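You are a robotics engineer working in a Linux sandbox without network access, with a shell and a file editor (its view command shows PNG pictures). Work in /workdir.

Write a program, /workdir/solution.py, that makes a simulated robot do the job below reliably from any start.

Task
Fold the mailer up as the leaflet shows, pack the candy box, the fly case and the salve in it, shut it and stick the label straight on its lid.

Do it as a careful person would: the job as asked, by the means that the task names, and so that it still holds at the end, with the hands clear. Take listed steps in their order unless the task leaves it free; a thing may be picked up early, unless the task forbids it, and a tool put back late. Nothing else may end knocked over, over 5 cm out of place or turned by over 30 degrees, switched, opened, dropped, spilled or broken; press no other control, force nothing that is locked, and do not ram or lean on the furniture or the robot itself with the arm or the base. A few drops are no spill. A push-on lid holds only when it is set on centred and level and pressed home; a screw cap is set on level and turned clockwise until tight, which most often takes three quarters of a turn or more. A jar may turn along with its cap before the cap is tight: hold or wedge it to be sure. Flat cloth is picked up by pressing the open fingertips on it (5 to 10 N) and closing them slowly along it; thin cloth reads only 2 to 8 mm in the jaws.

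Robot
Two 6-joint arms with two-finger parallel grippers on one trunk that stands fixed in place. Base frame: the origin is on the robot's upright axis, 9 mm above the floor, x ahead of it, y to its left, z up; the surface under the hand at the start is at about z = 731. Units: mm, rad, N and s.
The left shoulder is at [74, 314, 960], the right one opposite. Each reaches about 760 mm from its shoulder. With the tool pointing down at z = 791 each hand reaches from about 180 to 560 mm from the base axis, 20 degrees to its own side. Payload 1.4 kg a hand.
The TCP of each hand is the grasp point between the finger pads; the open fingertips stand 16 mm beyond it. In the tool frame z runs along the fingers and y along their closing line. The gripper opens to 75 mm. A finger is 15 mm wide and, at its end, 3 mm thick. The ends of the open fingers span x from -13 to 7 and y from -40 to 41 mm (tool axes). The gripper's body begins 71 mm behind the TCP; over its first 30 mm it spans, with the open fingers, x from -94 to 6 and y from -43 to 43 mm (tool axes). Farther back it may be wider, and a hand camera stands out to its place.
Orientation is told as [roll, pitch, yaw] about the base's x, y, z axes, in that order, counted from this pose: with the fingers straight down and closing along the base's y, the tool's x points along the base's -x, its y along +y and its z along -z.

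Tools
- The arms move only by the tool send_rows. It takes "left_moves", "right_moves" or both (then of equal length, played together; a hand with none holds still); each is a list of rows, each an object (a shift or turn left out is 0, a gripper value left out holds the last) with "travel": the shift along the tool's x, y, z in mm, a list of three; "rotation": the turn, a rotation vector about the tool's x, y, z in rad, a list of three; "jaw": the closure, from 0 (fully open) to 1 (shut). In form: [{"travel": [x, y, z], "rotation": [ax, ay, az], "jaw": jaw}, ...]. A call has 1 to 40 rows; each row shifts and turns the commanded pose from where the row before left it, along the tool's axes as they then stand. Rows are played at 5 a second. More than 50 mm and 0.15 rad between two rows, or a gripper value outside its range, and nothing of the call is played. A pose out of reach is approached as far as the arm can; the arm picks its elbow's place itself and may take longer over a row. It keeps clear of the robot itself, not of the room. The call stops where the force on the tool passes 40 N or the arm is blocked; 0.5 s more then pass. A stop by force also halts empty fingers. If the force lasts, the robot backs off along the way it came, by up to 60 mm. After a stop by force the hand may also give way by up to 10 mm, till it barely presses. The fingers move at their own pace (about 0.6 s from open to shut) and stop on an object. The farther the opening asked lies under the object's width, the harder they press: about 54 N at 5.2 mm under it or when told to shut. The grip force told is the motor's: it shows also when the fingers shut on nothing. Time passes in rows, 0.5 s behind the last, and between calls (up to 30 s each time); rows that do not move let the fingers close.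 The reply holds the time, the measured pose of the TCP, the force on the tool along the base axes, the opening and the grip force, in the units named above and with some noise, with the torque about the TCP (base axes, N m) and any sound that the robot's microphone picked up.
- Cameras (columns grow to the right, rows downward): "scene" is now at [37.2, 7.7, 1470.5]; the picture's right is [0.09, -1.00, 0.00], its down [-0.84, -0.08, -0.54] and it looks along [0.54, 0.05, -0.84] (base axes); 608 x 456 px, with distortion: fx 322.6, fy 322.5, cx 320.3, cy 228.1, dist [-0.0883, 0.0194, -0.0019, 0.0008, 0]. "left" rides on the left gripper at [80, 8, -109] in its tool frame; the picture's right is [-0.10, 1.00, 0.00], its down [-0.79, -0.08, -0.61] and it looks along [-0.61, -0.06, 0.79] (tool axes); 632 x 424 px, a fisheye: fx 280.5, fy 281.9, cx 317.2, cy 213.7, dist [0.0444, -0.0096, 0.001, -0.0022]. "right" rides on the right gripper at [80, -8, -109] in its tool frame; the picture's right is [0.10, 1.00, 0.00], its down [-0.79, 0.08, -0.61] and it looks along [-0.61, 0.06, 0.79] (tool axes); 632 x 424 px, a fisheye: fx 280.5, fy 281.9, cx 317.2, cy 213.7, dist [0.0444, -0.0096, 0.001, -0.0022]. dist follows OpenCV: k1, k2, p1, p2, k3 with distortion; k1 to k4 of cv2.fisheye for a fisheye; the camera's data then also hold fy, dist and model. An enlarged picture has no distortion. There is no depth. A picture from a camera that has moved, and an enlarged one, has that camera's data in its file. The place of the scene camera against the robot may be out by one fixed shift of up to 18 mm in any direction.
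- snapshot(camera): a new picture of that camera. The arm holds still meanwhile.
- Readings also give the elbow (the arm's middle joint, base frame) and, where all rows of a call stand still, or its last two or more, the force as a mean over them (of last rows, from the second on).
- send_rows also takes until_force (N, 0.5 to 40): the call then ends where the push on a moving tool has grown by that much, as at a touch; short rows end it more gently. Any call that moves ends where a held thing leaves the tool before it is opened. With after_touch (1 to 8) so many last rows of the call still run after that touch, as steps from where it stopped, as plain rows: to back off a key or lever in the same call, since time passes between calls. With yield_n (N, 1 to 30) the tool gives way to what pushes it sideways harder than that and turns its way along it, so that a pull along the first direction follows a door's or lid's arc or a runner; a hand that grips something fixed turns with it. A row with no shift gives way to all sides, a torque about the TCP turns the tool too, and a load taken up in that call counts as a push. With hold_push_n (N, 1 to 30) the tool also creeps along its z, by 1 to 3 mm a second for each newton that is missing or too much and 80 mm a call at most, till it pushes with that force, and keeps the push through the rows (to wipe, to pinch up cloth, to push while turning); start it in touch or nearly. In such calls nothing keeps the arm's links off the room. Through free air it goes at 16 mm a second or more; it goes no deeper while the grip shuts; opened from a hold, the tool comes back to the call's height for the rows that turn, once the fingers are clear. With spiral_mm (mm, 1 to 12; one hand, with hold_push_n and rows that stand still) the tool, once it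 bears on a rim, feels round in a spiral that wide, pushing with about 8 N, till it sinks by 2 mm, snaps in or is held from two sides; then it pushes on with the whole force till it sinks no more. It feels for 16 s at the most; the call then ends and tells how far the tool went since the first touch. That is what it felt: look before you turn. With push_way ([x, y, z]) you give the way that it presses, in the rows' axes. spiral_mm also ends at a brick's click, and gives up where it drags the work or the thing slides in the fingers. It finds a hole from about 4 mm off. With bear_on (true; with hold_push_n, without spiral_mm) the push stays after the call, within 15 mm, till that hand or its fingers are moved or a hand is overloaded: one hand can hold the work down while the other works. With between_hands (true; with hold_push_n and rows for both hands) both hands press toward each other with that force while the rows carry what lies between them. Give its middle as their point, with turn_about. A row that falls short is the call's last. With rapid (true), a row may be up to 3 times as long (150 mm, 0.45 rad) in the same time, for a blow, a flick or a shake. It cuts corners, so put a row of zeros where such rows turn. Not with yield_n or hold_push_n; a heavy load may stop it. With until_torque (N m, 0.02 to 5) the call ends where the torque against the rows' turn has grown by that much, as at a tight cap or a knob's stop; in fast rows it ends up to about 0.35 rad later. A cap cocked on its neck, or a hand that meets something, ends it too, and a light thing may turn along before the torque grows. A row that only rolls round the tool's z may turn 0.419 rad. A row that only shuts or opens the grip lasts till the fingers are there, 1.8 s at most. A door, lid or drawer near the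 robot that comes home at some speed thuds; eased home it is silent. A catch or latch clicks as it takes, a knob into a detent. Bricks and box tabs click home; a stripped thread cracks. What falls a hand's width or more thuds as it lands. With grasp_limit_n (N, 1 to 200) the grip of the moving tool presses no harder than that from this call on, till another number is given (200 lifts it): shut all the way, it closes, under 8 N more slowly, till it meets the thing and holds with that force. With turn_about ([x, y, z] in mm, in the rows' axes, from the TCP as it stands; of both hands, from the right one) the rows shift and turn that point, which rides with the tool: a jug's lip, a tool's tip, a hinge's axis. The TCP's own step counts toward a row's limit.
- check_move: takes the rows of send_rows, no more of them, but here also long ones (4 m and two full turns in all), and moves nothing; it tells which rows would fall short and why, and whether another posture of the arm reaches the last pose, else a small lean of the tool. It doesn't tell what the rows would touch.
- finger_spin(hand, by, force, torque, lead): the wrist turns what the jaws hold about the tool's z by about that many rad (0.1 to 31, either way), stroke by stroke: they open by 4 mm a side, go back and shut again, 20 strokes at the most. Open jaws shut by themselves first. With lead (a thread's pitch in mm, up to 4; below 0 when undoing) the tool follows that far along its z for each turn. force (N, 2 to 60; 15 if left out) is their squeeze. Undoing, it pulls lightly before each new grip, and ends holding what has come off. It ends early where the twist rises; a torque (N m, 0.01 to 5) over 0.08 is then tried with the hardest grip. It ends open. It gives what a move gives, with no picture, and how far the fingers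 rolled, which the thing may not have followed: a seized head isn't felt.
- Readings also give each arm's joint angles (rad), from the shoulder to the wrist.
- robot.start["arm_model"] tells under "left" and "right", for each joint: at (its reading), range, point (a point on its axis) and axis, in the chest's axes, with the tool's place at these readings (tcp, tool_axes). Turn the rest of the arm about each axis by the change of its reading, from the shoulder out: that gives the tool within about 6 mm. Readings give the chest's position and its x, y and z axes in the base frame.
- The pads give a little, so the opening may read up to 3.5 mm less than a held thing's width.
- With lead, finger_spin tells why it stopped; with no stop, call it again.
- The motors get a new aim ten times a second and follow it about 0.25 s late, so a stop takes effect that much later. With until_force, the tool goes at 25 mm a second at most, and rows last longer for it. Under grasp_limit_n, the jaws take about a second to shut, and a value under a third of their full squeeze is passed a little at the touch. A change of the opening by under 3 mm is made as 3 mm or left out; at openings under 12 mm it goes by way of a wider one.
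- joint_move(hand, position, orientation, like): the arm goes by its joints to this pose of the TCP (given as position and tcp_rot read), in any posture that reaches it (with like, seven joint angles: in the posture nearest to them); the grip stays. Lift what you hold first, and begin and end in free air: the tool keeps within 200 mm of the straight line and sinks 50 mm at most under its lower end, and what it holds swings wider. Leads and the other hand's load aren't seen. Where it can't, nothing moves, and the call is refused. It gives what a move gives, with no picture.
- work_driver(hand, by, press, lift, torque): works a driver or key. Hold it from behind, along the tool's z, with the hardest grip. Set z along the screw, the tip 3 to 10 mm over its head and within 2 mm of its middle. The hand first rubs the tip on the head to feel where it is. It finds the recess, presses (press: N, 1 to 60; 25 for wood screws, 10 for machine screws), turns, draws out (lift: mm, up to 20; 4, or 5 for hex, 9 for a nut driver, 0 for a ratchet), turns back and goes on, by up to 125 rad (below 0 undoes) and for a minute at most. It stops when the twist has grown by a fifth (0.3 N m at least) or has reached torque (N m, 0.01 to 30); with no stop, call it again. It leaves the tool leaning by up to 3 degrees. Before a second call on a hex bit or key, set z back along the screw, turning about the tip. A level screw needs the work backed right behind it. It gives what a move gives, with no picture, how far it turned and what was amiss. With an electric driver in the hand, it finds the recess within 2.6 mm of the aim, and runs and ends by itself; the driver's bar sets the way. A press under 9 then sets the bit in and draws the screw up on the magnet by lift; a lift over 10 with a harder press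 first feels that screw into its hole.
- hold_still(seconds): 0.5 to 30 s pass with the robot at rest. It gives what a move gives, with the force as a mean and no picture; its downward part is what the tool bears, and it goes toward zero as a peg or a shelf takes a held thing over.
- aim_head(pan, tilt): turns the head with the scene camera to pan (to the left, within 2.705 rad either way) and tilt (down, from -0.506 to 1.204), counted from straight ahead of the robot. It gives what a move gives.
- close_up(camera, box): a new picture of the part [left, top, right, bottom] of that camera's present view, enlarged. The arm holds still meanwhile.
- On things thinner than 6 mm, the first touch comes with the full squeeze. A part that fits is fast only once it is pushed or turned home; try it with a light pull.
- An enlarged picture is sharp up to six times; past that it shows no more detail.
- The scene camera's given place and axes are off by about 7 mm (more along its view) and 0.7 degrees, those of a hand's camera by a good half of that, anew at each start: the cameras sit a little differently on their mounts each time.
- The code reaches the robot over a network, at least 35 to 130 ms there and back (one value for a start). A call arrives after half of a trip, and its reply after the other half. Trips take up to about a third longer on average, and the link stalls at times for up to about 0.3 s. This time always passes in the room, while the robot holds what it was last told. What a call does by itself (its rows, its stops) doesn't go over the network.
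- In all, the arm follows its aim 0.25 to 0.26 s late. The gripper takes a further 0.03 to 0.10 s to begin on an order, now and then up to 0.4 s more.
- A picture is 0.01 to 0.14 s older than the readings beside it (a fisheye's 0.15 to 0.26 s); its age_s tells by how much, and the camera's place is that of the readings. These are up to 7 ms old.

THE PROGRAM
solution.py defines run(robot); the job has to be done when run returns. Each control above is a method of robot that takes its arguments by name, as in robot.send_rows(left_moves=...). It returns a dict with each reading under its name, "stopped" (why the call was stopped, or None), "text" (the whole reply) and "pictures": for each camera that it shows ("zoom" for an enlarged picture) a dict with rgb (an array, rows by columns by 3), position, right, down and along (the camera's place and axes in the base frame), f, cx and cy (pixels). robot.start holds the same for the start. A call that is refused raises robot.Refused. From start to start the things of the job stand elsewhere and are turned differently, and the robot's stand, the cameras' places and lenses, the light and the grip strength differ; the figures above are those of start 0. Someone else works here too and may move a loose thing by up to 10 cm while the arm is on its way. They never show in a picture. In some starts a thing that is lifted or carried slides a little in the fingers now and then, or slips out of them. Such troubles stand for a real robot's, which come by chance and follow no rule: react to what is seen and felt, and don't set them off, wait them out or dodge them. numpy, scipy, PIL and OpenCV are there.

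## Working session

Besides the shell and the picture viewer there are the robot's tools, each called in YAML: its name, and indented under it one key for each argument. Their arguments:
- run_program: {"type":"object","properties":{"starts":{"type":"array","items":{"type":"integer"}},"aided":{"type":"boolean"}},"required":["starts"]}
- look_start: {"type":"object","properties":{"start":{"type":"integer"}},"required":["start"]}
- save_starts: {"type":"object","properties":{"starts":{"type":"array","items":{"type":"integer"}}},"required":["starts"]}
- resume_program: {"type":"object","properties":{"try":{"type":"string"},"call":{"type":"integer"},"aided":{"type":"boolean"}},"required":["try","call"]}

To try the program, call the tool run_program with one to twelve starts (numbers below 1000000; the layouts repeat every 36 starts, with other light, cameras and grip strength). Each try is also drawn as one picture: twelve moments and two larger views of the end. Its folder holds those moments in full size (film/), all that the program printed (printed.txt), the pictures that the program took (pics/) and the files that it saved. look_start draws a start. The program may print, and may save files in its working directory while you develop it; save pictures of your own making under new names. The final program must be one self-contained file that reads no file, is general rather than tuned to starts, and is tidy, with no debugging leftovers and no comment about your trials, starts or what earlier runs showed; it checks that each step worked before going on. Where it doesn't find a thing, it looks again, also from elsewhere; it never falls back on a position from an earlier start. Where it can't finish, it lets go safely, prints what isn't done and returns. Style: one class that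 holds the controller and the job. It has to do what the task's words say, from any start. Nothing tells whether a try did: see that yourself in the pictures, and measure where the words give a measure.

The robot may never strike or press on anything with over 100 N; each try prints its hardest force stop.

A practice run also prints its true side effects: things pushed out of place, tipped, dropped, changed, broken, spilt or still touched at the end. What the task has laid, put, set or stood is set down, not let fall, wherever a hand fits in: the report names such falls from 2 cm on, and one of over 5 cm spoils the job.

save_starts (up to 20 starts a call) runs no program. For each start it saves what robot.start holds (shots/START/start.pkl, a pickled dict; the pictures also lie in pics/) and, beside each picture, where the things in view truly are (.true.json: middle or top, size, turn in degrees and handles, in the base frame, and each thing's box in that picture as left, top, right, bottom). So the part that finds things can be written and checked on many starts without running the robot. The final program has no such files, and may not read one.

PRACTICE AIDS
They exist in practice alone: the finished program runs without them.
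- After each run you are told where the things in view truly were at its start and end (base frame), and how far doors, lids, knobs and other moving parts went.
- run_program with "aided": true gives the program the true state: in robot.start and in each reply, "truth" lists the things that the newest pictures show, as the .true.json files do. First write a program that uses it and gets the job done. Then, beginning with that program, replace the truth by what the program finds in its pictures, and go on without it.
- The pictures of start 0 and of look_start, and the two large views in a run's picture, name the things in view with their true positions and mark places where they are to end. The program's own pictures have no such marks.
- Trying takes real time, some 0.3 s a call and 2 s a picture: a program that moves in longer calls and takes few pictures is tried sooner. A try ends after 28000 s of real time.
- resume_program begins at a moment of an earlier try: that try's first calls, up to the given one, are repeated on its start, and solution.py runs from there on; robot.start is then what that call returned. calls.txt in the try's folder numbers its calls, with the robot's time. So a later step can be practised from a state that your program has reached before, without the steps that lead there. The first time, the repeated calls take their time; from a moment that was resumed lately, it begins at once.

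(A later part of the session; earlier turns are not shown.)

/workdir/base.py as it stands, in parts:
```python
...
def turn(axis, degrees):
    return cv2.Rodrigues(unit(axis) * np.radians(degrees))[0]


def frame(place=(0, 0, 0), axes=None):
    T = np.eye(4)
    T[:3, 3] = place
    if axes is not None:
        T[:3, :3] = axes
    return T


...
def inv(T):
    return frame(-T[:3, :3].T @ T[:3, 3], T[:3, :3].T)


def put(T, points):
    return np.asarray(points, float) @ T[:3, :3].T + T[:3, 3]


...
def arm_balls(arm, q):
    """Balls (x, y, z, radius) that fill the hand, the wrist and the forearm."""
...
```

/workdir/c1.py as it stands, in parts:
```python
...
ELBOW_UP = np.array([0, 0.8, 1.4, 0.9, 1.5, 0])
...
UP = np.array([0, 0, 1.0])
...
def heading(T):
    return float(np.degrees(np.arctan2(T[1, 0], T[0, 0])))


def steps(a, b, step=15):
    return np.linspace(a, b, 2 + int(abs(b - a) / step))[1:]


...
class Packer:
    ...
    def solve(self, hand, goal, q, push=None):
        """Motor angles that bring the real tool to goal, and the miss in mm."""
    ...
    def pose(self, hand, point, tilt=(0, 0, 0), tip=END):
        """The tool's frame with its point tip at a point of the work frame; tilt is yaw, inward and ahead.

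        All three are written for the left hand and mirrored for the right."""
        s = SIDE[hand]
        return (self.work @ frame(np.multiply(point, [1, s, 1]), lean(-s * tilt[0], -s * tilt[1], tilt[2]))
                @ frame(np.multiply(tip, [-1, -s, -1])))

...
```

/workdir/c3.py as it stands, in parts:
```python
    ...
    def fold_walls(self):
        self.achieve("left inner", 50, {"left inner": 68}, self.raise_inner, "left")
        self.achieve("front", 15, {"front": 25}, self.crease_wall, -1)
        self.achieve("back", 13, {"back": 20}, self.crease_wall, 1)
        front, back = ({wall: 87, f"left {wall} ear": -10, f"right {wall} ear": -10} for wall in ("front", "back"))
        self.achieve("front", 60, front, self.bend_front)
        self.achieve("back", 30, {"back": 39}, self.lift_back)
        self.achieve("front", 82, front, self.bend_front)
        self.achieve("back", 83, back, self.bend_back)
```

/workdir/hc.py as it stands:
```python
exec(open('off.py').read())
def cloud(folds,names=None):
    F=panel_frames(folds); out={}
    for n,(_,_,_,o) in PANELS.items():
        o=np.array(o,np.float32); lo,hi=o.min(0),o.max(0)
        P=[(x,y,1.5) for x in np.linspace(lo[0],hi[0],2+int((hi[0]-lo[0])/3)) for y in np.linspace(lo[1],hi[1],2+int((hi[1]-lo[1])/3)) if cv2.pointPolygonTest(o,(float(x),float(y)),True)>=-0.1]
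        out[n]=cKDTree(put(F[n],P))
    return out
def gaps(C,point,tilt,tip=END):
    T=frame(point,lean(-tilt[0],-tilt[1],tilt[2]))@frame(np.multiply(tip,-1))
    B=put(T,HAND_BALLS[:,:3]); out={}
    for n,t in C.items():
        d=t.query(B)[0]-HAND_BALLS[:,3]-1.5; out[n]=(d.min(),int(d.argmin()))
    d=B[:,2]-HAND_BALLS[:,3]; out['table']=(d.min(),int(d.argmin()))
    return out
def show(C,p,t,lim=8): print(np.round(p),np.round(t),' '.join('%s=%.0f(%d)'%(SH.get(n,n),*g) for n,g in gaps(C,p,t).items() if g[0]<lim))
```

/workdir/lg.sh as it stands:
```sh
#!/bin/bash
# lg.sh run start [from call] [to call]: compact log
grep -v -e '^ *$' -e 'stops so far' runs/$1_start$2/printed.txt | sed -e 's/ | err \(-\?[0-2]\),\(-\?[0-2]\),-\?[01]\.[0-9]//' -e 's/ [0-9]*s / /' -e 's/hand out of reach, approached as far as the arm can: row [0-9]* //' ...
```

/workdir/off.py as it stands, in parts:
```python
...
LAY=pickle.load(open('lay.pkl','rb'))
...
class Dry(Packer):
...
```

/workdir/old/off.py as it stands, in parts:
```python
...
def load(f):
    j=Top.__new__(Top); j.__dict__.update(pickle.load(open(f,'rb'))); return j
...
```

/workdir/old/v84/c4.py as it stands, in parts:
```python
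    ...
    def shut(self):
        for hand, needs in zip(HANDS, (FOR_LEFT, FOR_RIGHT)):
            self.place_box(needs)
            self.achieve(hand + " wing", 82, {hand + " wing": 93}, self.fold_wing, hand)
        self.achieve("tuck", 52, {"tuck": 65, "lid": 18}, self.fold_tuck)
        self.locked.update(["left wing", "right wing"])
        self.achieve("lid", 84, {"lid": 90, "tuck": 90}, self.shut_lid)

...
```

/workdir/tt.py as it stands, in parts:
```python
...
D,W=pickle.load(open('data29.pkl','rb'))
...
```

```bash
cd /workdir && cat > /tmp/p.py <<'EOF'
exec(open('hc.py').read())
j=Dry(440,-20,0)
def arc(e,r=37,off=5,z=11):
    c,s=np.cos(np.radians(e)),np.sin(np.radians(e)); return np.array([53-r*s+off*c,90+r*c+off*s,z])
e=-37
C=cloud({'back':92,'front':88,'left back ear':e,'left inner':70,'left top':5}); res=[]
C2={k:v for k,v in C.items() if k in('back','lid','left wing','left inner','front','left front ear')}
for t in itertools.product(range(-30,136,15),range(0,71,10),range(0,46,9)):
  for z in (18,30):
    p=arc(e,38,18,z); g=gaps(C,p,t); m=min(v[0] for k,v in g.items())
    if m<0: continue
    m2=min(min(v[0] for v in gaps(C2,arc(a,38,5,z),t).values()) for a in (-20,0,20,40))
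    P=j.pose('left',p,t); q,miss=j.solve('left',P,ELBOW_UP); b=arm_balls(j.arm['left'],q); bb=put(inv(j.box),b[:,:3])
    res.append(((bb[:,0]+b[:,3]).max(),m,m2,t,z,miss,q[2],bb[(bb[:,0]+b[:,3]).argmax()]))
for r in [r for r in sorted(res,key=lambda r:r[0]) if r[2]>0][:32]: print('far %.0f m %.0f m2 %.0f'%r[:3],r[3],r[4],'miss %.0f el %.1f'%r[5:7],r[7].round())
EOF
python3 /tmp/p.py
```

```text
far 140 m 0 m2 2 (-30, 30, 27) 30 miss 0 el 1.8 [127. 183. 131.]
far 147 m 1 m2 0 (60, 50, 18) 30 miss 0 el 1.7 [111. 211. 218.]
far 156 m 1 m2 3 (45, 50, 18) 30 miss 0 el 1.7 [120. 218. 214.]
far 164 m 2 m2 2 (30, 50, 18) 30 miss 0 el 1.6 [128. 227. 208.]
far 169 m 2 m2 1 (15, 50, 18) 30 miss 0 el 1.6 [133. 236. 200.]
far 169 m 3 m2 4 (-30, 30, 18) 30 miss 0 el 1.6 [133. 207. 211.]
far 171 m 1 m2 9 (15, 40, 18) 30 miss 0 el 1.6 [135. 208. 217.]
far 172 m 2 m2 6 (-15, 40, 18) 30 miss 0 el 1.6 [136. 227. 201.]
far 173 m 3 m2 7 (0, 40, 18) 30 miss 0 el 1.6 [137. 218. 209.]
far 173 m 0 m2 1 (-15, 30, 18) 18 miss 0 el 1.5 [137. 198. 206.]
far 173 m 4 m2 2 (-15, 30, 18) 30 miss 0 el 1.5 [137. 198. 218.]
far 193 m 5 m2 3 (45, 50, 9) 30 miss 0 el 1.4 [157. 219. 203.]
far 193 m 5 m2 1 (45, 40, 9) 30 miss 0 el 1.3 [157. 189. 219.]
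far 200 m 5 m2 2 (30, 50, 9) 30 miss 0 el 1.4 [164. 227. 196.]
far 201 m 6 m2 1 (30, 40, 9) 30 miss 0 el 1.3 [165. 198. 213.]
far 203 m 5 m2 3 (-30, 40, 9) 30 miss 0 el 1.3 [167. 236. 181.]
far 203 m 6 m2 5 (-30, 30, 9) 30 miss 0 el 1.3 [167. 208. 201.]
far 203 m 4 m2 4 (-30, 30, 9) 18 miss 0 el 1.3 [167. 208. 189.]
far 205 m 5 m2 0 (15, 50, 9) 30 miss 0 el 1.3 [169. 235. 187.]
far 206 m 4 m2 3 (15, 40, 9) 18 miss 0 el 1.3 [170. 207. 194.]
far 206 m 6 m2 9 (15, 40, 9) 30 miss 0 el 1.3 [170. 207. 206.]
far 207 m 4 m2 0 (-15, 40, 9) 18 miss 0 el 1.3 [171. 227. 177.]
far 207 m 5 m2 6 (-15, 40, 9) 30 miss 0 el 1.3 [171. 227. 189.]
far 207 m 5 m2 4 (-15, 30, 9) 18 miss 0 el 1.2 [171. 198. 195.]
far 207 m 7 m2 4 (-15, 30, 9) 30 miss 0 el 1.2 [171. 198. 207.]
far 208 m 4 m2 1 (0, 40, 9) 18 miss 0 el 1.3 [172. 217. 186.]
far 208 m 6 m2 7 (0, 40, 9) 30 miss 0 el 1.3 [172. 217. 198.]
far 217 m 7 m2 3 (60, 50, 0) 30 miss 0 el 1.1 [181. 211. 192.]
far 227 m 7 m2 4 (45, 50, 0) 30 miss 0 el 1.0 [191. 217. 186.]
far 234 m 9 m2 5 (30, 40, 0) 30 miss 0 el 0.9 [198. 195. 197.]
far 234 m 7 m2 5 (30, 40, 0) 18 miss 0 el 0.9 [198. 195. 185.]
far 234 m 8 m2 4 (30, 50, 0) 30 miss 0 el 1.0 [198. 224. 178.]
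```

```bash
cd /workdir && cat > /tmp/p.py <<'EOF'
exec(open('hc.py').read())
def arc(e,r=37,off=5,z=11):
    c,s=np.cos(np.radians(e)),np.sin(np.radians(e)); return np.array([53-r*s+off*c,90+r*c+off*s,z])
t=(45,50,18)
for e,B in ((-37,90),(-31,97),(-50,90),(-22,90)):
    C=cloud({'back':B,'front':88,'left back ear':e,'left inner':70,'left top':5}); print(e,B)
    p=arc(e,38,20,30)
    W=[(p+(-10,80,80),t),(p+(0,35,30),t),(p,t),(arc(e,38,5,30),t),(arc(0,38,5,30),t),(arc(25,38,5,30),t),((40,170,100),t),((20,190,130),(120,35,27)),((20,170,120),(120,35,30))]
    for (a,ta),(b,tb) in zip(W,W[1:]):
        for u in (0.5,1):
            q,tq=np.add(a,u*np.subtract(b,a)),np.add(ta,u*np.subtract(tb,ta))
            if min(g[0] for g in gaps(C,q,tq).values())<8: show(C,q,tq)
EOF
python3 /tmp/p.py; ./lg.sh 090 10 | tail -32; tail -45 runs/090_start10/trace.txt | cut -c1-150 | head -5
```

```text
-37 90
[ 92. 108.  30.] [45 50 18] Lbe=2(12) Lw=6(29)
[ 86. 113.  30.] [45. 50. 18.] Lbe=-3(12)
[ 80. 117.  30.] [45 50 18] Lbe=-6(11)
[ 69. 123.  30.] [45. 50. 18.] Lbe=-3(11)
[ 58. 128.  30.] [45 50 18] Li=3(14)
[ 50. 127.  30.] [45. 50. 18.] Li=3(14)
[ 41. 127.  30.] [45 50 18] Li=4(14)
-31 97
[ 90. 112.  30.] [45 50 18] Lbe=7(12)
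[ 83. 116.  30.] [45. 50. 18.] Lbe=1(12)
[ 77. 120.  30.] [45 50 18] Lbe=-3(12)
[ 67. 124.  30.] [45. 50. 18.] Lbe=-9(11)
[ 58. 128.  30.] [45 50 18] Lbe=1(11) Li=3(14)
[ 50. 127.  30.] [45. 50. 18.] Lbe=7(18) Li=3(14)
[ 41. 127.  30.] [45 50 18] Li=4(14)
-50 90
[ 95. 117.  45.] [45. 50. 18.] Lbe=5(11)
[95. 99. 30.] [45 50 18] Lbe=-0(12) Lw=2(29)
[ 90. 105.  30.] [45. 50. 18.] Lbe=-5(12) Lw=2(29)
[ 85. 111.  30.] [45 50 18] Lbe=-7(11) Lw=6(29)
[ 72. 119.  30.] [45. 50. 18.] Lbe=2(11)
[ 58. 128.  30.] [45 50 18] Li=3(14)
[ 50. 127.  30.] [45. 50. 18.] Li=3(14)
[ 41. 127.  30.] [45 50 18] Li=4(14)
-22 90
[ 86. 118.  30.] [45 50 18] Lbe=6(12)
[ 79. 121.  30.] [45. 50. 18.] Lbe=0(12)
[ 72. 123.  30.] [45 50 18] Lbe=-5(11)
[ 65. 126.  30.] [45. 50. 18.] Lbe=-8(11)
[ 58. 128.  30.] [45 50 18] Lbe=-1(11) Li=3(14)
[ 50. 127.  30.] [45. 50. 18.] Lbe=6(11) Li=3(14)
[ 41. 127.  30.] [45 50 18] Li=4(14)
[345 crease_top_l] Lt=54~46 Li=63~76 at 397,-14,-0
!359 click
[368 seat_tab_l] Lfe=89~88 Lbe~79 Lo~91 Lt=79~93 Li~101 at 397,-14,-0
[377 press_top_l] Lt=89~96 at 397,-14,-1
[384 shift] Lbe=89~90 Lo=90~90 Li=92~90 at 411,87,8
[397 raise_inner_r] Ri~77 at 412,87,7
[416 fold_ear_r_1] Rbe~85 at 414,87,9
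[436 fold_ear_r_-] Lt=87~90 Rfe~96 at 415,87,9
[455 pull_side_r] Ro~45 Ri~35 at 418,88,9
[473 roll_side_r] Rbe~92 Rt~48 Ri~49 at 419,88,9
[486 crease_top_r] Ro~54 Ri~76 at 421,89,9
[537 seat_tab_r] Ro~91 Rt~89 Ri~103 at 423,89,9
!544 click
[549 press_top_r] Rt~96 Ri~95 at 423,88,9
  # drag candy box [412.8 274. ] [-40   0] (0, 20, 35)
[566 drag_c] Rfe~90 Rt~90 at 422,88,9
  # hand sees candy box True [ 0.4 -0.3] 0
[592 pack_c] at 420,88,9
  # hand sees salve True [-0.5  1.3] -90
[616 pack_s] at 420,88,8
  # drag fly case [413.9 441.9] [-40   0] (0, 0, 35)
[630 drag_f] at 420,88,8
  # hand sees fly case True [1.5 2.2] -1
[652 pack_f] at 420,87,8
[678 fold_wing_l] Lw=97~103 at 419,90,9
[703 fold_wing_r] Rw~95 at 420,90,9
[716 fold_tuck] lid=10~15 tuck=59~55 at 415,87,8
[740 shut_lid] F=89~88 lid~94 tuck=88~82 at 415,86,1
  # label by 1 0 0
  STOP 754 ['attempt:1069', 'stick_label:1624', 'move:728', 'play:1774'] stopped in row 1 (right hand): the force on the tool passed its limit at 40 N (the readings are f
[759 stick_label_1_0] lid=91~95 Rw~87 at 415,86,1
Stopped, as the label is not to be seen. Not done: sticking the label on.
712 fold_tuck:12 R -27,54,165 e 1,1,3 F -2,0,1 w2.0 | lid=11 tuck=70 y=86 z=737
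713 fold_tuck:13 R -27,54,163 e 1,1,1 F -2,1,-2 w30.1 | tuck=59
714 fold_tuck:14 R -28,123,164 e -1,1,0 F 3,-1,-4 w30.1 | 
715 withdraw:5 R -254,456,244 e -1,-1,-5 F -3,-2,-3 w30.1 | 
717 steer_tuck:13 R 19,169,149 e -1,-1,-1 F -6,2,-0 w0.0 | 
```

```bash
cd /workdir && awk '$1>=740' runs/090_start10/trace.txt | cut -c1-170; sed -n 1622,1625p runs/090_start10/solution.py; echo; n=$(grep -n 'stick_label' runs/090_start3/trace.txt | cut -d: -f1 | head -1); sed -n "$n,+18p" runs/090_start3/trace.txt | cut -c1-150; grep -A1 'STOP 754' runs/090_start10/printed.txt; tail -22 runs/090_start10/calls.txt | cut -c1-250
```

```text
743 stick_label:9 R -8,377,92 e -1,0,-1 F 1,-2,-2 w29.9 | 
744 stick_label:10 R -9,377,19 e 0,-1,-1 F 0,-1,3 w29.9 | 
745 settle:9 R -11,377,18 e -2,-1,-3 F -0,-2,-3 w29.9 | 
746 settle:9 R -8,377,22 e 1,-1,1 F -1,0,-3 w29.9 | 
747 settle:9 R -9,377,22 e 1,-1,1 F -1,-2,-1 w29.9 | 
748 settle:9 R -10,379,20 e -0,1,-0 F -0,-1,-0 w29.9 | 
749 stick_label:12 R 19,366,14 e -2,-0,-5 F -2,1,2 w29.9 | 
750 settle:9 R 24,366,22 e 3,-0,2 F -2,-0,2 w30.1 | 
751 settle:9 R 25,366,22 e 3,-1,3 F 0,-0,-2 w29.9 | 
752 settle:9 R 20,366,19 e -2,-1,-1 F 2,0,-3 w29.9 | 
753 settle:9 R 19,366,19 e -2,-1,-1 F -1,-1,-2 w29.9 | 
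755 let_go:1 L -169,337,189 e 0,-0,-0 F 0,-0,-0 w58.7  R 22,365,26 e 1,-0,2 F -0,-0,2 w15.1 | 
756 withdraw:5 L -168,338,189 e 0,0,-1 F 2,1,2 w58.7  R -188,462,187 e -2,-0,-2 F -4,-1,-3 w15.1 | 
762 find:10 R -198,481,250 e -2,-1,0 F 3,-0,1 w74.6 | 
764 find:10 R -98,583,248 e 0,-1,-1 F -3,-3,-3 w74.6 | 
766 find:10 R -42,362,247 e 1,-3,-2 F -4,1,-3 w74.6 | 
768 find:10 R -92,183,248 e -2,-1,-1 F -2,2,-2 w74.6 | 
770 let_go:1 L -169,318,247 e -1,-0,-2 F 2,1,1 w73.6  R -92,183,248 e -2,-1,-1 F -3,2,-1 w74.6 | 
771 withdraw:5 R -185,483,244 e 1,1,-5 F -2,-2,-2 w74.6 | 
        self.move({"right": grip(self.feeder, 0, 6)}, 50)
        self.settle("right")
        self.move({}, jaw={"right": 0}, rest=3)
        self.move({"right": [grip(self.feeder @ frame(peel)) for peel in ((4, 0, 22), (17, 0, 45), (22, 0, 85))]}, 30)

779 stick_label:9 R 14,285,89 e -3,-0,-5 F 0,-0,3 w30.0 | 
780 stick_label:10 R 10,285,16 e -5,0,-4 F -1,1,4 w30.0 | 
781 settle:9 R 13,286,17 e -2,1,-4 F -1,-1,-5 w30.0 | 
782 settle:9 R 14,285,20 e -1,1,-1 F -1,-0,-4 w30.0 | 
783 stick_label:12 R 47,283,18 e -0,-1,-1 F -4,-0,2 w30.0 | 
784 settle:9 R 47,284,18 e -0,1,-1 F 1,1,-4 w30.0 | 
785 settle:9 R 48,283,18 e 0,0,-1 F -1,-1,-2 w30.0 | 
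786 settle:9 R 47,283,20 e -1,-0,0 F 1,-1,-2 w30.0 | 
787 stick_label:14 R 46,283,20 e -1,-0,1 F 1,-1,-0 w0.1 | 
788 stick_label:15 R 70,281,99 e 0,-1,0 F -1,-1,-3 w0.1 | 
789 stick_label:16 R -15,2,79 e -1,0,-3 F -2,5,1 w0.1 | 
790 stick_label:17 L 11,80,49 e 1,0,-1 F -4,1,1 w0.0 | 
791 stick_label:18 R -16,3,40 e -1,1,-4 F 0,0,2 w0.1 | 
792 settle:9 R -15,2,42 e -1,-0,-2 F -1,2,-1 w0.1 | 
793 settle:9 R -14,3,43 e 1,1,-2 F 2,-2,-2 w0.1 | 
794 settle:9 R -15,2,43 e -1,0,-2 F 1,-3,-0 w0.1 | 
795 settle:9 R -15,3,44 e -0,1,-0 F 1,-1,-2 w0.1 | 
796 stick_label:20 R -27,4,3 e -1,2,-3 F -0,-1,1 w0.1 | 
797 dab:1 L 14,-5,12 e -1,0,-1 F 3,0,2 w0.0 | 
  STOP 754 ['attempt:1069', 'stick_label:1624', 'move:728', 'play:1774'] stopped in row 1 (right hand): the force on the tool passed its limit at 40 N (the readings are from after the stop); th
[759 stick_label_1_0] 1293s lid=91~95 Rw~87 | err 2,-2,-0.3 at 415,86,1
750 1282.0 s send_rows
751 1283.0 s send_rows
752 1283.8 s send_rows
753 1284.7 s send_rows
754 1285.7 s send_rows
755 1286.8 s send_rows
756 1291.3 s send_rows
757 1292.1 s joint_move
758 1293.0 s joint_move
759 1293.1 s close_up
760 1294.5 s close_up
761 1294.9 s snapshot
762 1296.1 s send_rows
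763 1296.2 s snapshot
764 1298.0 s send_rows
765 1298.2 s snapshot
766 1300.4 s send_rows
767 1300.5 s snapshot
768 1302.6 s send_rows
769 1302.7 s snapshot
770 1303.8 s send_rows
771 1306.5 s send_rows
```

View /workdir/runs/090_start10/film.png

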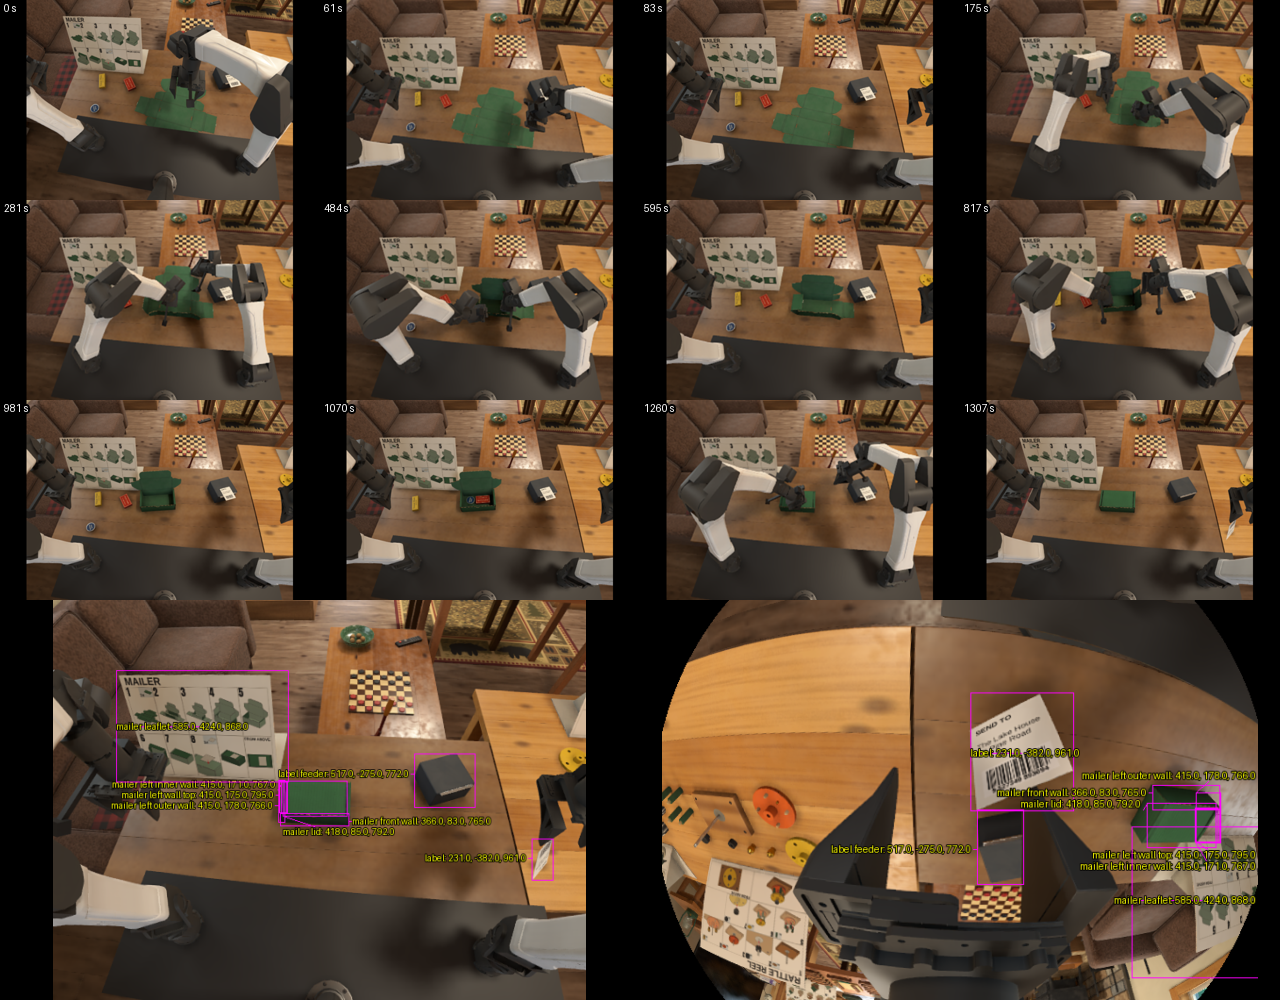

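```bash
cd /workdir && cat things.py; cat > /tmp/p.py <<'EOF'
exec(open('off.py').read())
for d in sorted(glob.glob('runs/0[89][0-9]_start*')):
    f=sorted(glob.glob(d+'/*stick_label*.state'),key=lambda x:int(os.path.basename(x).split('_')[0]))
    if not f: continue
    s=pickle.load(open(f[0],'rb')); n=int(d.split('start')[1])
    if 'W' not in s or n>35: continue
    t=LAY[n]['T']['label']; T=s['W']@frame(t['centre'],turn(UP,t['yaw']+90)); D=inv(T)@s['feeder']
    v=pickle.load(open(sorted(glob.glob(d+'/v_*label*.pkl'))[-1],'rb'))['truth']
    o=''
    if 'label' in v and 'mailer' in v:
        m=v['mailer']; M=frame(m['centre'],turn(UP,m['yaw']+90)); o='%s skew %.1f  boxz %.1f'%(put(inv(M),v['label']['centre']),v['label']['yaw']-m['yaw'],(s['box']-s['W']@M)[2,3])
    print(d[5:],D[:3,3],'%.1f'%heading(D),'h%.0f'%heading(T),os.path.basename(f[0])[15:-6],o,*[l[9:-1] for l in open(d+'/printed.txt') if '# label [' in l])
EOF
python3 /tmp/p.py
```

```text
# For each thing: the length and width of its patch, the height at which the patch's middle is seen,
# what sets its log colour apart, and the range in which the border to its surroundings may lie.
PATCHES = {
    "candy box": ((82, 52), 8, lambda r, g, b: r - np.maximum(g, b), (0.2, 1.1)),
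    "fly case": ((96, 40), 8, lambda r, g, b: np.minimum(r, g) - b - np.maximum(r - g - 0.5, 0), (0.3, 1.4)),
    "salve": ((46, 44), 15, lambda r, g, b: b - np.maximum(r, g), (-0.2, 0.4)),
    "label": ((75, 60), 73.5, lambda r, g, b: np.minimum(r, b), (4.3, 5.5)),
}


def top_view(pic, plane, halves, cell):
    """The picture laid on the plane z = 0 of a frame: log colours, and each cell's place in the world."""
    x, y = np.meshgrid(*[np.arange(-half, half + cell / 2, cell) for half in halves])
    places = put(plane, np.dstack([x, y, 0 * x]))
    return np.log(sample(pic["rgb"], project(pic, put(pic["T"], places))) + np.float32(8)), places


def disc(size):
    return cv2.getStructuringElement(cv2.MORPH_ELLIPSE, (1 + 2 * round(size / 2),) * 2)


def find_patch(pic, name, plane, halves, slack=14):
    """The frame on the plane (x along the length) of the patch that has this thing's size at the most borders."""
    cell = max(max(halves) / 330, 0.5)
    size, _, tint, borders = PATCHES[name]
    view, places = top_view(pic, plane, halves, cell)
    view, hits = tint(*np.moveaxis(view, -1, 0)), []
    for border in np.linspace(*borders, 16):
        mask = cv2.morphologyEx((view > border).astype(np.uint8), cv2.MORPH_CLOSE, disc(3 / cell))
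        for contour in cv2.findContours(mask, cv2.RETR_LIST, cv2.CHAIN_APPROX_SIMPLE)[0]:
            if cv2.contourArea(contour) * cell**2 < np.prod(size):
                cv2.drawContours(mask, [contour], 0, 1, -1)
        mask = cv2.morphologyEx(mask, cv2.MORPH_OPEN, disc(20 / cell))
        for contour in cv2.findContours(mask, cv2.RETR_LIST, cv2.CHAIN_APPROX_SIMPLE)[0]:
            centre, sides, angle = cv2.minAreaRect(places[contour[:, 0, 1], contour[:, 0, 0], :2].astype(np.float32))
            full = cv2.contourArea(contour) * cell**2 > 0.72 * np.prod(sides)
            if full and np.linalg.norm(np.sort(sides)[::-1] + cell - size) < slack:
                hits.append([*centre, (angle + 90 * (sides[0] > sides[1])) % 180 - 90])
    groups = [[other for other in hits if np.linalg.norm(np.subtract(other, hit)[:2]) < 10] for hit in hits[::-1]]
    group = max(groups, key=len, default=[])
    pic['dbg']=len(group)
    if len(group) < 2:
        return None
    x, y, angle = group[len(group) // 2]
    return frame([x, y, plane[2, 3]], turn([0, 0, 1], angle))


def find_table(pic, point):
    """A frame on the table's front edge (x into the table), which lies between the robot and a point on the table."""
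    best = (-np.inf, None)
    for angle in range(-20, 21):
        plane = frame([290, point[1] + 60, point[2]], turn([0, 0, 1], angle))
        view, places = top_view(pic, plane, (160, 400), 4)
        # An edge close to the robot counts for less, as it may be that of the robot's own deck.
        weight = np.interp(places[:, 2:-2, 0], [195, 220], [0.45, 1])
        rise = (weight * np.clip(view[:, 4:, 0] - view[:, :-4, 0], -0.5, 0.5)).mean(0)
        if rise.max() > best[0]:
            best = (rise.max(), plane @ frame([4 * (rise.argmax() - 38), 0, 0]))
    return best[1]


def find_leaflet(pic, table):
    """A frame at the right front corner of the white leaflet, which stands at the table's back."""
    wood = np.median(top_view(pic, table @ frame([150, 0, 0]), (140, 450), 8)[0], (0, 1))
    corner = np.full((56, 26), -1, np.float32)
    corner[6:, 6:] = 0.2
    corner[6:9, 6:] = corner[6:, 6:9] = 1
    best = (-np.inf, None)
    for angle in range(-18, 19, 3):
        plane = table @ frame([360, 220, 0], turn([0, 0, 1], angle))
        view, places = top_view(pic, plane, (200, 360), 4)
        r, g, b = np.moveaxis(view - wood, -1, 0)
        paper = np.clip((b - r) / 0.35, 0, 1) * np.clip((r + 0.3) / 0.25, 0, 1)
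        _, score, _, (column, row) = cv2.minMaxLoc(cv2.matchTemplate(paper, corner, cv2.TM_CCORR))
        if score > best[0]:
            best = (score, frame(places[row + 6, column + 6], plane[:3, :3]))
    return best[1]
081_start9 [  -2.1    1.3 -740.5] 0.0 h-30  [ -2.5 -20.9  57. ] skew 0.0  boxz -741.0
082_start18 [   1.3   -1.  -739.5] 0.4 h-0  [  6.5 -17.5  58. ] skew -6.0  boxz -739.0  [  4.3 -18.   60. ] -5.8
082_start29 [  -0.1    0.3 -733.5] 0.1 h-28  [  5.3 -23.5  57. ] skew 1.0  boxz -734.0  [  3.3 -23.7  60. ] 0.8
084_start1 [  -2.3    2.  -750.5] -0.7 h23  [  3.  -21.9  58. ] skew 5.0  boxz -750.0  [  0.8 -22.6  60. ] 4.9
084_start14 [  -1.3    1.  -744.5] -0.2 h-11  [ -0.4 -23.1  58. ] skew 0.0  boxz -744.0  [ -2.8 -23.1  60. ] 0.3
084_start22 [   1.3    1.4 -750.5] -0.3 h10  [ -1.2 -21.2  57. ] skew 6.0  boxz -751.0  [ -5.2 -22.1  60. ] 5.4
084_start33 [  -0.6   -0.1 -733.5] -0.2 h-23  [ -1.3 -22.8  57. ] skew 0.0  boxz -734.0  [ -4.2 -24.1  60. ] 0.5
084_start5 [  -0.7    1.3 -744.5] -0.2 h32  [-42.1 -17.3  37. ] skew 0.0  boxz -744.0
084_start7 [  -2.3   -0.7 -744.5] -0.5 h24  [  1.4 -22.   58. ] skew 0.0  boxz -744.0  [ -1.3 -22.3  60. ] 0.0Traceback (most recent call last):
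  File "/tmp/p.py", line 5, in <module>
    s=pickle.load(open(f[0],'rb')); n=int(d.split('start')[1])
EOFError: Ran out of input
```

```bash
cd /workdir && sed -i "s/    if not f: continue/    if not f or not os.path.getsize(f[0]) or d[5:8]<'085': continue/" /tmp/p.py && python3 /tmp/p.py; df -h . | tail -1; du -sh runs
```

```text
088_start0 [  -0.6    1.6 -733.5] -0.5 h22 _-_1 [ -2.9 -25.9  57. ] skew 3.0  boxz -733.0  [ -5.4 -25.7  60. ] 3.4
088_start11 [  -1.8    1.4 -741.5] -1.0 h41 _-_0 [  6.8 -23.2  58. ] skew -1.0  boxz -741.0  [  3.7 -23.   60. ] -1.0
088_start18 [   1.3   -0.4 -739.5] 0.4 h-0 _-_7 [ -1.9 -21.1  58. ] skew 2.0  boxz -739.0  [ -4.1 -21.2  60. ] 2.1
088_start20 [  -1.4    0.8 -732.5] -0.5 h14 _-_4 [ -4.2 -13.9  57. ] skew 5.0  boxz -733.0  [ -6.7 -14.5  60. ] 5.3
088_start28 [   0.2    0.5 -737.5] -0.4 h-30 _1_0 [ -1. -23.  58.] skew 0.0  boxz -737.0  [ -3.6 -22.3  60. ] 0.3
088_start5 [  -0.5    1.3 -744.5] -0.0 h32 _-_1 [ -1.2 -23.1  57. ] skew 3.0  boxz -744.0  [ -3.  -24.1  60. ] 3.4
090_start10 [  -1.7   -0.6 -736.5] -0.7 h22 _1_0 [-187.8 -477.7  223. ] skew 235.0  boxz -736.0
090_start13 [  -1.7    1.2 -739.5] 0.2 h37 _1_0 [ -0.4 -22.   57. ] skew 0.0  boxz -739.0  [ -2.5 -22.9  60. ] -0.3
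090_start15 [  -0.6    0.1 -734.5] -0.4 h-3 _1_0 [ -1.2 -24.1  58. ] skew 0.0  boxz -734.0  [ -3.6 -23.8  60. ] 0.3
090_start2 [  -3.2    2.3 -751.5] -0.4 h24 _-_1 [ -0.4 -26.   57. ] skew 3.0  boxz -751.0  [ -2.9 -26.   60. ] 3.4
090_start23 [  -0.7    2.9 -748.5] -0.4 h52 _-_0 [-12.4 -33.8  57. ] skew -1.0  boxz -748.0  [-15.4 -33.4  60. ] -0.7
090_start24 [   1.7    0.6 -743.5] -0.1 h12 _-_1 [  2.7 -18.9  57. ] skew 3.0  boxz -743.0  [  0.4 -18.7  60. ] 1.9
090_start26 [   1.3    0.5 -733.5] -0.2 h27 _1_1 [  3.2 -26.5  57. ] skew 3.0  boxz -733.0  [  0.  -27.3  60. ] 3.1
090_start3 [   0.7    0.8 -732.5] -0.1 h6 _1_0 [ -0.7 -25.   57. ] skew -1.0  boxz -732.0  [ -3.4 -24.8  60. ] -0.3
090_start6 [  -0.8    0.3 -740.5] -0.4 h-42 _1_0 [ -1.7 -24.1  57. ] skew 0.0  boxz -740.0  [ -5.  -24.4  60. ] 0.0
090_start8 [   0.9    2.5 -750.5] 0.5 h-31 _1_0 [ -1.7 -19.   57. ] skew 0.0  boxz -750.0  [ -3.4 -19.7  60. ] 0.5
/dev/vda        252G  5.5G   76G   7% /
3.7G	runs
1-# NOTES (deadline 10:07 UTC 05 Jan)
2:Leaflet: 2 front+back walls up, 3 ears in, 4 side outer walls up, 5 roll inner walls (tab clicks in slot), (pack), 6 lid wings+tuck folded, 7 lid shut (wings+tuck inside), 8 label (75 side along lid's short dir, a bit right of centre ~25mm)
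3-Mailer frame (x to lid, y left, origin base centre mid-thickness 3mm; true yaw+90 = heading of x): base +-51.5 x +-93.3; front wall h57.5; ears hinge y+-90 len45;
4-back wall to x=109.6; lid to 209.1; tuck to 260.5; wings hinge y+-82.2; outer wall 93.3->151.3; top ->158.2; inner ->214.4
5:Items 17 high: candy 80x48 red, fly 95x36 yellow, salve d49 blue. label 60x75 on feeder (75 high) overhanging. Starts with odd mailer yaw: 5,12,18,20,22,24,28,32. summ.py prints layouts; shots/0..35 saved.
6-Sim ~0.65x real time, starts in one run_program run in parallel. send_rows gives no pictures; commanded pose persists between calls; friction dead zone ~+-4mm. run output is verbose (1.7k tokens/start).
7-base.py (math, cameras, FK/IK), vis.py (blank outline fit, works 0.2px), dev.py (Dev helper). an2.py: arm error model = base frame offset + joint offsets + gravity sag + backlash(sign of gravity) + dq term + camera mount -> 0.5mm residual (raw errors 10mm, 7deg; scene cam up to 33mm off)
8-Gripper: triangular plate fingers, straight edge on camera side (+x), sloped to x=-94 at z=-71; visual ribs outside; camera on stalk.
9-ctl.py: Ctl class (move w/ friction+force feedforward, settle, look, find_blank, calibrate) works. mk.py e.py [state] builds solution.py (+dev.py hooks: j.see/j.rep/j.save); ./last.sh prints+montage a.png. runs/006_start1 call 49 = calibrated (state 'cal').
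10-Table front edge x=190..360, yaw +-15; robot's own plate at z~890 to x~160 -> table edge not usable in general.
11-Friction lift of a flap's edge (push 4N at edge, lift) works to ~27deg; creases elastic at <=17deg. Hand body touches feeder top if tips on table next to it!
--
```

```bash
cd /workdir && ./lg.sh 090 23 | tail -12; n=$(grep -n 'stick_label' runs/090_start23/trace.txt | cut -d: -f1 | head -1); sed -n "$n,+26p" runs/090_start23/trace.txt | cut -c1-150
```

```text
[757 shut_lid] lid~94 tuck~81 at 423,36,-7
  # label by -1 0 20
[768 turn_box_2] Rfe=90~90 at 426,39,6
  # label by -1 0 10
[779 turn_box_1] lid=91~93 tuck=88~81 at 431,42,10
  # label by -1 0 10
[790 turn_box_1] Li=94~90 at 436,44,17
  # label by -1 0 0
[820 stick_label_-_0] at 436,44,17
  # label [-15.4 -33.4  60. ] -0.7
[848 smooth_label] at 436,44,17
The mailer is folded, packed, shut and labelled.
793 stick_label:9 R -20,431,94 e 1,1,1 F 2,1,0 w29.9 | 
794 stick_label:10 R -24,433,20 e -1,1,-1 F 0,-1,1 w29.9 | 
795 settle:9 R -24,431,17 e -1,-1,-4 F 4,2,-1 w29.9 | 
796 settle:9 R -24,430,19 e -1,-2,-1 F -3,-3,0 w29.9 | 
797 settle:9 R -22,434,22 e 2,2,1 F 4,4,-2 w29.9 | 
798 settle:9 R -24,432,20 e -1,-0,-1 F 5,3,-2 w29.9 | 
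799 stick_label:12 R 3,411,19 e -1,-3,-1 F -5,-3,1 w29.9 | 
800 settle:9 R 5,414,18 e 1,1,-2 F -5,-2,1 w29.9 | 
801 settle:9 R 4,415,19 e 0,1,-1 F -3,-3,2 w29.9 | 
802 settle:9 R 5,412,17 e 1,-1,-3 F 7,5,-1 w29.9 | 
803 settle:9 R 2,412,16 e -2,-1,-3 F 1,-1,-1 w29.9 | 
804 stick_label:14 R 4,412,22 e -0,-1,3 F 2,1,-0 w0.3 | 
805 stick_label:15 R 22,401,96 e -0,-0,-3 F -1,-1,-2 w0.3 | 
806 stick_label:16 R -17,-1,75 e -3,1,-6 F -2,2,1 w0.3 | 
807 stick_label:17 L 11,81,52 e 1,1,2 F -4,2,1 w0.0 | 
808 stick_label:18 R -15,-2,41 e -1,0,-3 F -1,2,2 w0.3 | 
809 settle:9 R -16,-2,43 e -1,0,-2 F 2,-1,-1 w0.3 | 
810 settle:9 R -16,-0,41 e -1,2,-3 F -1,1,-3 w0.3 | 
811 settle:9 R -14,-3,45 e 0,-1,0 F -0,0,-2 w0.3 | 
812 stick_label:20 R -28,-2,2 e -2,-0,-3 F 1,-0,2 w0.3 | 
813 dab:1 L 15,-3,11 e -0,2,-2 F 1,0,1 w0.0 | 
814 dab:2 L 15,-3,5 e 0,2,2 F 1,-0,10 w0.0 | 
815 stick_label:23 R -22,-2,12 e -0,-0,-2 F -1,0,-2 w20.3 | 
816 stick_label:24 R -61,-2,14 e -2,-0,-2 F 0,2,0 w20.3 | 
817 stick_label:25 R -62,-4,59 e -0,-2,-1 F 1,-1,-2 w20.3 | 
818 stick_label:26 L 3,55,65 e -2,-0,0 F 2,-1,-0 w0.0 | 
819 withdraw:5 L -84,419,165 e -1,1,-1 F -3,-1,-2 w0.0  R -320,346,165 e -2,-0,-1 F -2,-3,-3 w20.3 | 
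```

```bash
cd /workdir && cat > steps.sh <<'EOF'
#!/bin/bash
# steps.sh run: repeated steps, stops and the end of each try
for d in runs/$1_start*; do echo -n "${d#runs/$1_start}: "; python3 - $d <<'PY'
import sys,re,collections
t=open(sys.argv[1]+'/printed.txt').read(); s=re.findall(r'^\[\d+ (\S+)\] (\d+)s',t,re.M); c=collections.Counter(x[0] for x in s)
print(s[-1][1]+'s' if s else '',*['%s*%d'%kv for kv in c.items() if kv[1]>1+(kv[0]=='look') or kv[0][:4] in('drag','turn')],
 *['STOP%s:%s'%(a,'force' if 'force' in b else 'slip' if 'left the' in b else b[:60]) for a,b in re.findall(r'STOP (\d+) \[.*\] (.*)',t)],*['%s@%s'%(b,a) for a,b in re.findall(r'! (\d+) heard: (?!click)(\w+)',t)],
 *re.findall(r'# label \[.*|Stopped.*|EXC.*|REFUSED.{60}',t))
PY
done
EOF
chmod +x steps.sh; ./steps.sh 090
```

```text
10: 1293s slide*3 fold_ear_l_-*2 drag_c*1 drag_f*1 STOP754:force Stopped, as the label is not to be seen. Not done: sticking the label on.
12: 965s slide*10 crease_wall_-*3 fold_ear_l_1*2 fold_ear_r_1*3 STOP203:slip STOP219:slip Stopped, as the mailer's right back ear stays at -37 degrees. Not done: folding it up, packing, shutting the lid, sticking the label on.
13: 1251s slide*2 shift*2 drag_c*1 STOP467:slip STOP471:slip # label [ -2.5 -22.9  60. ] -0.3
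15: 1360s drag_f*1 slide*2 fold_ear_l_1*2 crease_top_l*2 seat_tab_l*2 STOP424:slip # label [ -3.6 -23.8  60. ] 0.3
2: 1410s drag_f*1 slide*6 fold_ear_l_-*2 shift*2 drag_c*1 # label [ -2.9 -26.   60. ] 3.4
23: 1363s drag_c*1 bend_front*2 shift*2 fold_ear_r_1*2 drag_s*2 pack_s*2 turn_box_2*1 turn_box_1*2 STOP595:slip # label [-15.4 -33.4  60. ] -0.7
24: 1485s drag_f*4 slide*8 crease_top_l*2 seat_tab_l*2 shift*2 STOP423:slip # label [  0.4 -18.7  60. ] 1.9
26: 1414s slide*5 fold_ear_l_1*3 shift*4 fold_ear_r_1*2 drag_s*1 STOP406:slip # label [  0.  -27.3  60. ] 3.1
3: 1308s slide*2 shift*4 drag_c*1 pack_s*2 drag_s*2 # label [ -3.4 -24.8  60. ] -0.3
4: 404s fold_ear_l_1*3 Stopped, as the mailer's left back ear stays at 51 degrees. Not done: folding it up, packing, shutting the lid, sticking the label on.
6: 1422s drag_s*1 drag_f*2 slide*2 crease_top_l*2 seat_tab_l*2 shift*2 drag_c*1 STOP364:slip STOP430:slip STOP596:slip STOP604:force # label [ -5.  -24.4  60. ] 0.0
8: 1359s slide*2 shift*4 drag_c*1 drag_s*1 STOP504:slip STOP519:slip # label [ -3.4 -19.7  60. ] 0.5
```

```bash
cd /workdir && ./lg.sh 090 23 520 680; echo; ./lg.sh 090 3 520 690; echo; ./lg.sh 090 6 560 640;  awk '$1>=196 && $1<=228' runs/090_start12/trace.txt | cut -c1-150; sed -n '/def drag/,/def grip_on/p' c4.py | tail -12
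```

```text
[533 seat_tab_r] F=89~88 Lt=84~90 Rbe~97 Ro~92 Rt~92 Ri~99 at 447,45,2
[545 press_top_r] at 447,45,2
  # hand sees candy box True [1.4 0.7] 0
[566 pack_c] Rfe~90 Rbe~90 Ri~90 at 443,44,2
  # drag salve [472.1 383. ] [-20 -20] (0, 0, 20)
[582 drag_s] at 443,44,2
  # hand sees salve True [0.5 2.2] -45
  STOP 595 ['attempt:1069', 'pack:1464', 'move:728', 'play:1774'] stopped in row 2 (left hand): the held thing left the tool; the commanded pose is now the measured one
[602 pack_s] at 443,44,2
  # drag salve [439.9 343.1] [ 20 -20] (0, 0, 20)
[618 drag_s] at 443,44,2
  # hand sees salve True [1.6 2.1] 0
[644 pack_s] at 441,45,2
  # hand sees fly case False [0. 0.] 0
[669 pack_f] at 441,45,2

[530 press_top_r] Rbe~99 at 436,54,7
  # drag candy box [397.5 480.7] [-40   0] (0, 0, 20)
[547 drag_c] Rbe~90 Ri~90 at 435,54,7
  # hand sees candy box True [1.6 3.6] 0
[571 pack_c] at 433,54,7
  # hand sees salve True [-0.5  0.8] 0
  ! 586 left (row 3: the arm would meet the robot's body; short by 8.0 mm and 0.0 rad)
[593 pack_s] at 433,54,7
  # drag salve [232.7 317.9] [ 80 -20] (100, 20, -20)
[611 drag_s] at 433,54,7
  # drag salve [317.9 296.3] [ 20 -20] (0, 0, 0)
[626 drag_s] at 433,54,7
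  # hand sees salve True [0.2 0.5] -45
[649 pack_s] at 433,53,7
  # hand sees fly case False [0. 0.] 0
[676 pack_f] at 433,53,7
[684 shift] Lbe~90 Rfe=89~90 Ro=90~90 Rt=89~90 Ri=90~90 Rw=-4~-0 at 431,-12,5

[566 roll_side_r] Rt=28~50 Ri=69~48 at 462,30,7
[583 crease_top_r] Ro~54 Rt=55~49 Ri~71 at 464,31,7
  STOP 596 ['seat_tab:1270', 'go:828', 'move:728', 'play:1774'] stopped in row 3 (right hand): the held thing left the tool; the commanded pose is now the measured one
  STOP 604 ['seat_tab:1277', 'go:828', 'move:728', 'play:1774'] stopped in row 3 (right hand): the force on the tool passed its limit at 40 N (the readings are from after
[609 seat_tab_r] Ro~91 Rt~80 Ri~116 at 465,32,7
!616 click
[621 press_top_r] Rt~95 Ri~102 at 465,32,7
  # drag candy box [634.3 263.4] [-120  160] (0, 0, 20)
[638 drag_c] Rfe~90 Rbe~90 Ri~90 at 465,32,7
  # hand sees candy box False [0. 0.] 0
197 crease_wall:16 R -78,38,104 e -1,1,0 F 1,-0,0 w0.0 | 
198 crease_wall:16 R -72,-2,17 e -0,-2,2 F -0,1,2 w0.0 | 
199 pin:1 R -75,-7,10 e -3,-7,9 F -2,2,26 w0.0 | 
200 crease_wall:17 L -23,179,121 e 4,-2,-2 F -10,5,-1 w55.5 | 
201 crease_wall:17 L -17,157,32 e 0,-4,-1 F -4,3,2 w55.5 | 
202 crease_wall:18 L -17,158,30 e 0,-2,-3 F -0,0,1 w2.1 | Li=85
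204 crease_wall:19 L -86,164,27 e -27,4,-20 F 1,-2,-1 w0.0 | F=10 Li=72 Ro=2 y=-47 z=752 tilt=10
205 crease_wall:20 L -37,162,44 e -3,2,-1 F -5,2,0 w0.0 | 
206 crease_wall:21 R -68,22,52 e -13,12,-18 F 1,-1,-2 w0.0 | F=12 x=439 y=-54 z=744 tilt=0
207 crease_wall:22 L -18,160,34 e -1,-0,0 F -10,4,1 w0.0 | 
208 crease_wall:23 L -17,160,34 e -0,-1,0 F -4,2,0 w49.8 | Lt=3 Li=63 Ro=0 y=-35
209 withdraw:5 L -250,424,241 e -0,0,-3 F 4,1,0 w49.8  R -141,367,254 e -6,-2,11 F -4,-2,-3 w0.0 | 
213 crease_wall:16 R -77,38,104 e 0,0,0 F -3,2,0 w0.0 | 
214 crease_wall:16 R -72,-0,17 e -0,-0,2 F 3,-1,1 w0.0 | 
215 pin:1 R -75,-7,12 e -3,-7,11 F -0,-1,24 w0.0 | F=10 Ro=2 z=752 tilt=10
216 crease_wall:17 L -27,185,120 e 0,-2,-1 F -8,4,-1 w54.7 | 
217 crease_wall:17 L -16,168,34 e 1,1,3 F -4,2,1 w54.7 | 
218 crease_wall:18 L -15,161,34 e 2,-6,3 F 1,-0,3 w2.1 | Lt=6 Li=82
220 crease_wall:19 L -85,174,26 e -28,7,-20 F 0,1,-2 w0.0 | Li=72 x=435 y=-33
221 crease_wall:20 L -65,172,35 e -32,5,-8 F -4,0,0 w0.0 | F=-0 Lt=4 Li=75 z=743 tilt=0
222 crease_wall:21 R -68,21,50 e -13,11,-20 F 1,-2,-3 w0.0 | F=9 Li=70 y=-42 yaw=-12
223 crease_wall:22 L -18,166,31 e -1,-1,0 F -6,3,1 w0.0 | Li=64 x=439 y=-40 yaw=-14
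224 crease_wall:23 L -17,165,31 e -0,-2,0 F -4,2,1 w49.6 | Li=61 y=-17
225 withdraw:5 L -237,412,244 e 2,3,-0 F 2,0,1 w49.6  R -132,379,256 e -4,-3,12 F -1,-0,-2 w0.0 | 
        shift = next((s for s in shifts if self.grip_on(name, frame(s) @ thing, 28) is not None), shifts[0])
        self.work = frame([*start[:2], self.box[2, 3] + 15.5])
        tilts = [(yaw, inward, ahead) for yaw in (0, 50, 100, 140) for inward in (0, -20, 20) for ahead in (0, -20, 20, 35)]
        paths = {tilt: [self.pose("left", p, tilt) for p in (110 * UP, -10 * UP, shift)] for tilt in tilts}
        tilts.sort(key=lambda tilt: np.abs(tilt).sum() / 50 - min(30, *(self.room("left", pose) for pose in paths[tilt][1:])))
        tilt = next((tilt for tilt in tilts if self.reaches("left", paths[tilt])), tilts[0])
        self.note('drag', name, start[:2], shift[:2], tilt)
        self.rub({"left": np.outer([0, 0.1, 0.6, 1], shift)}, {"left": tilt})

    # Packing

    def grip_on(self, name, thing, margin=15):
```

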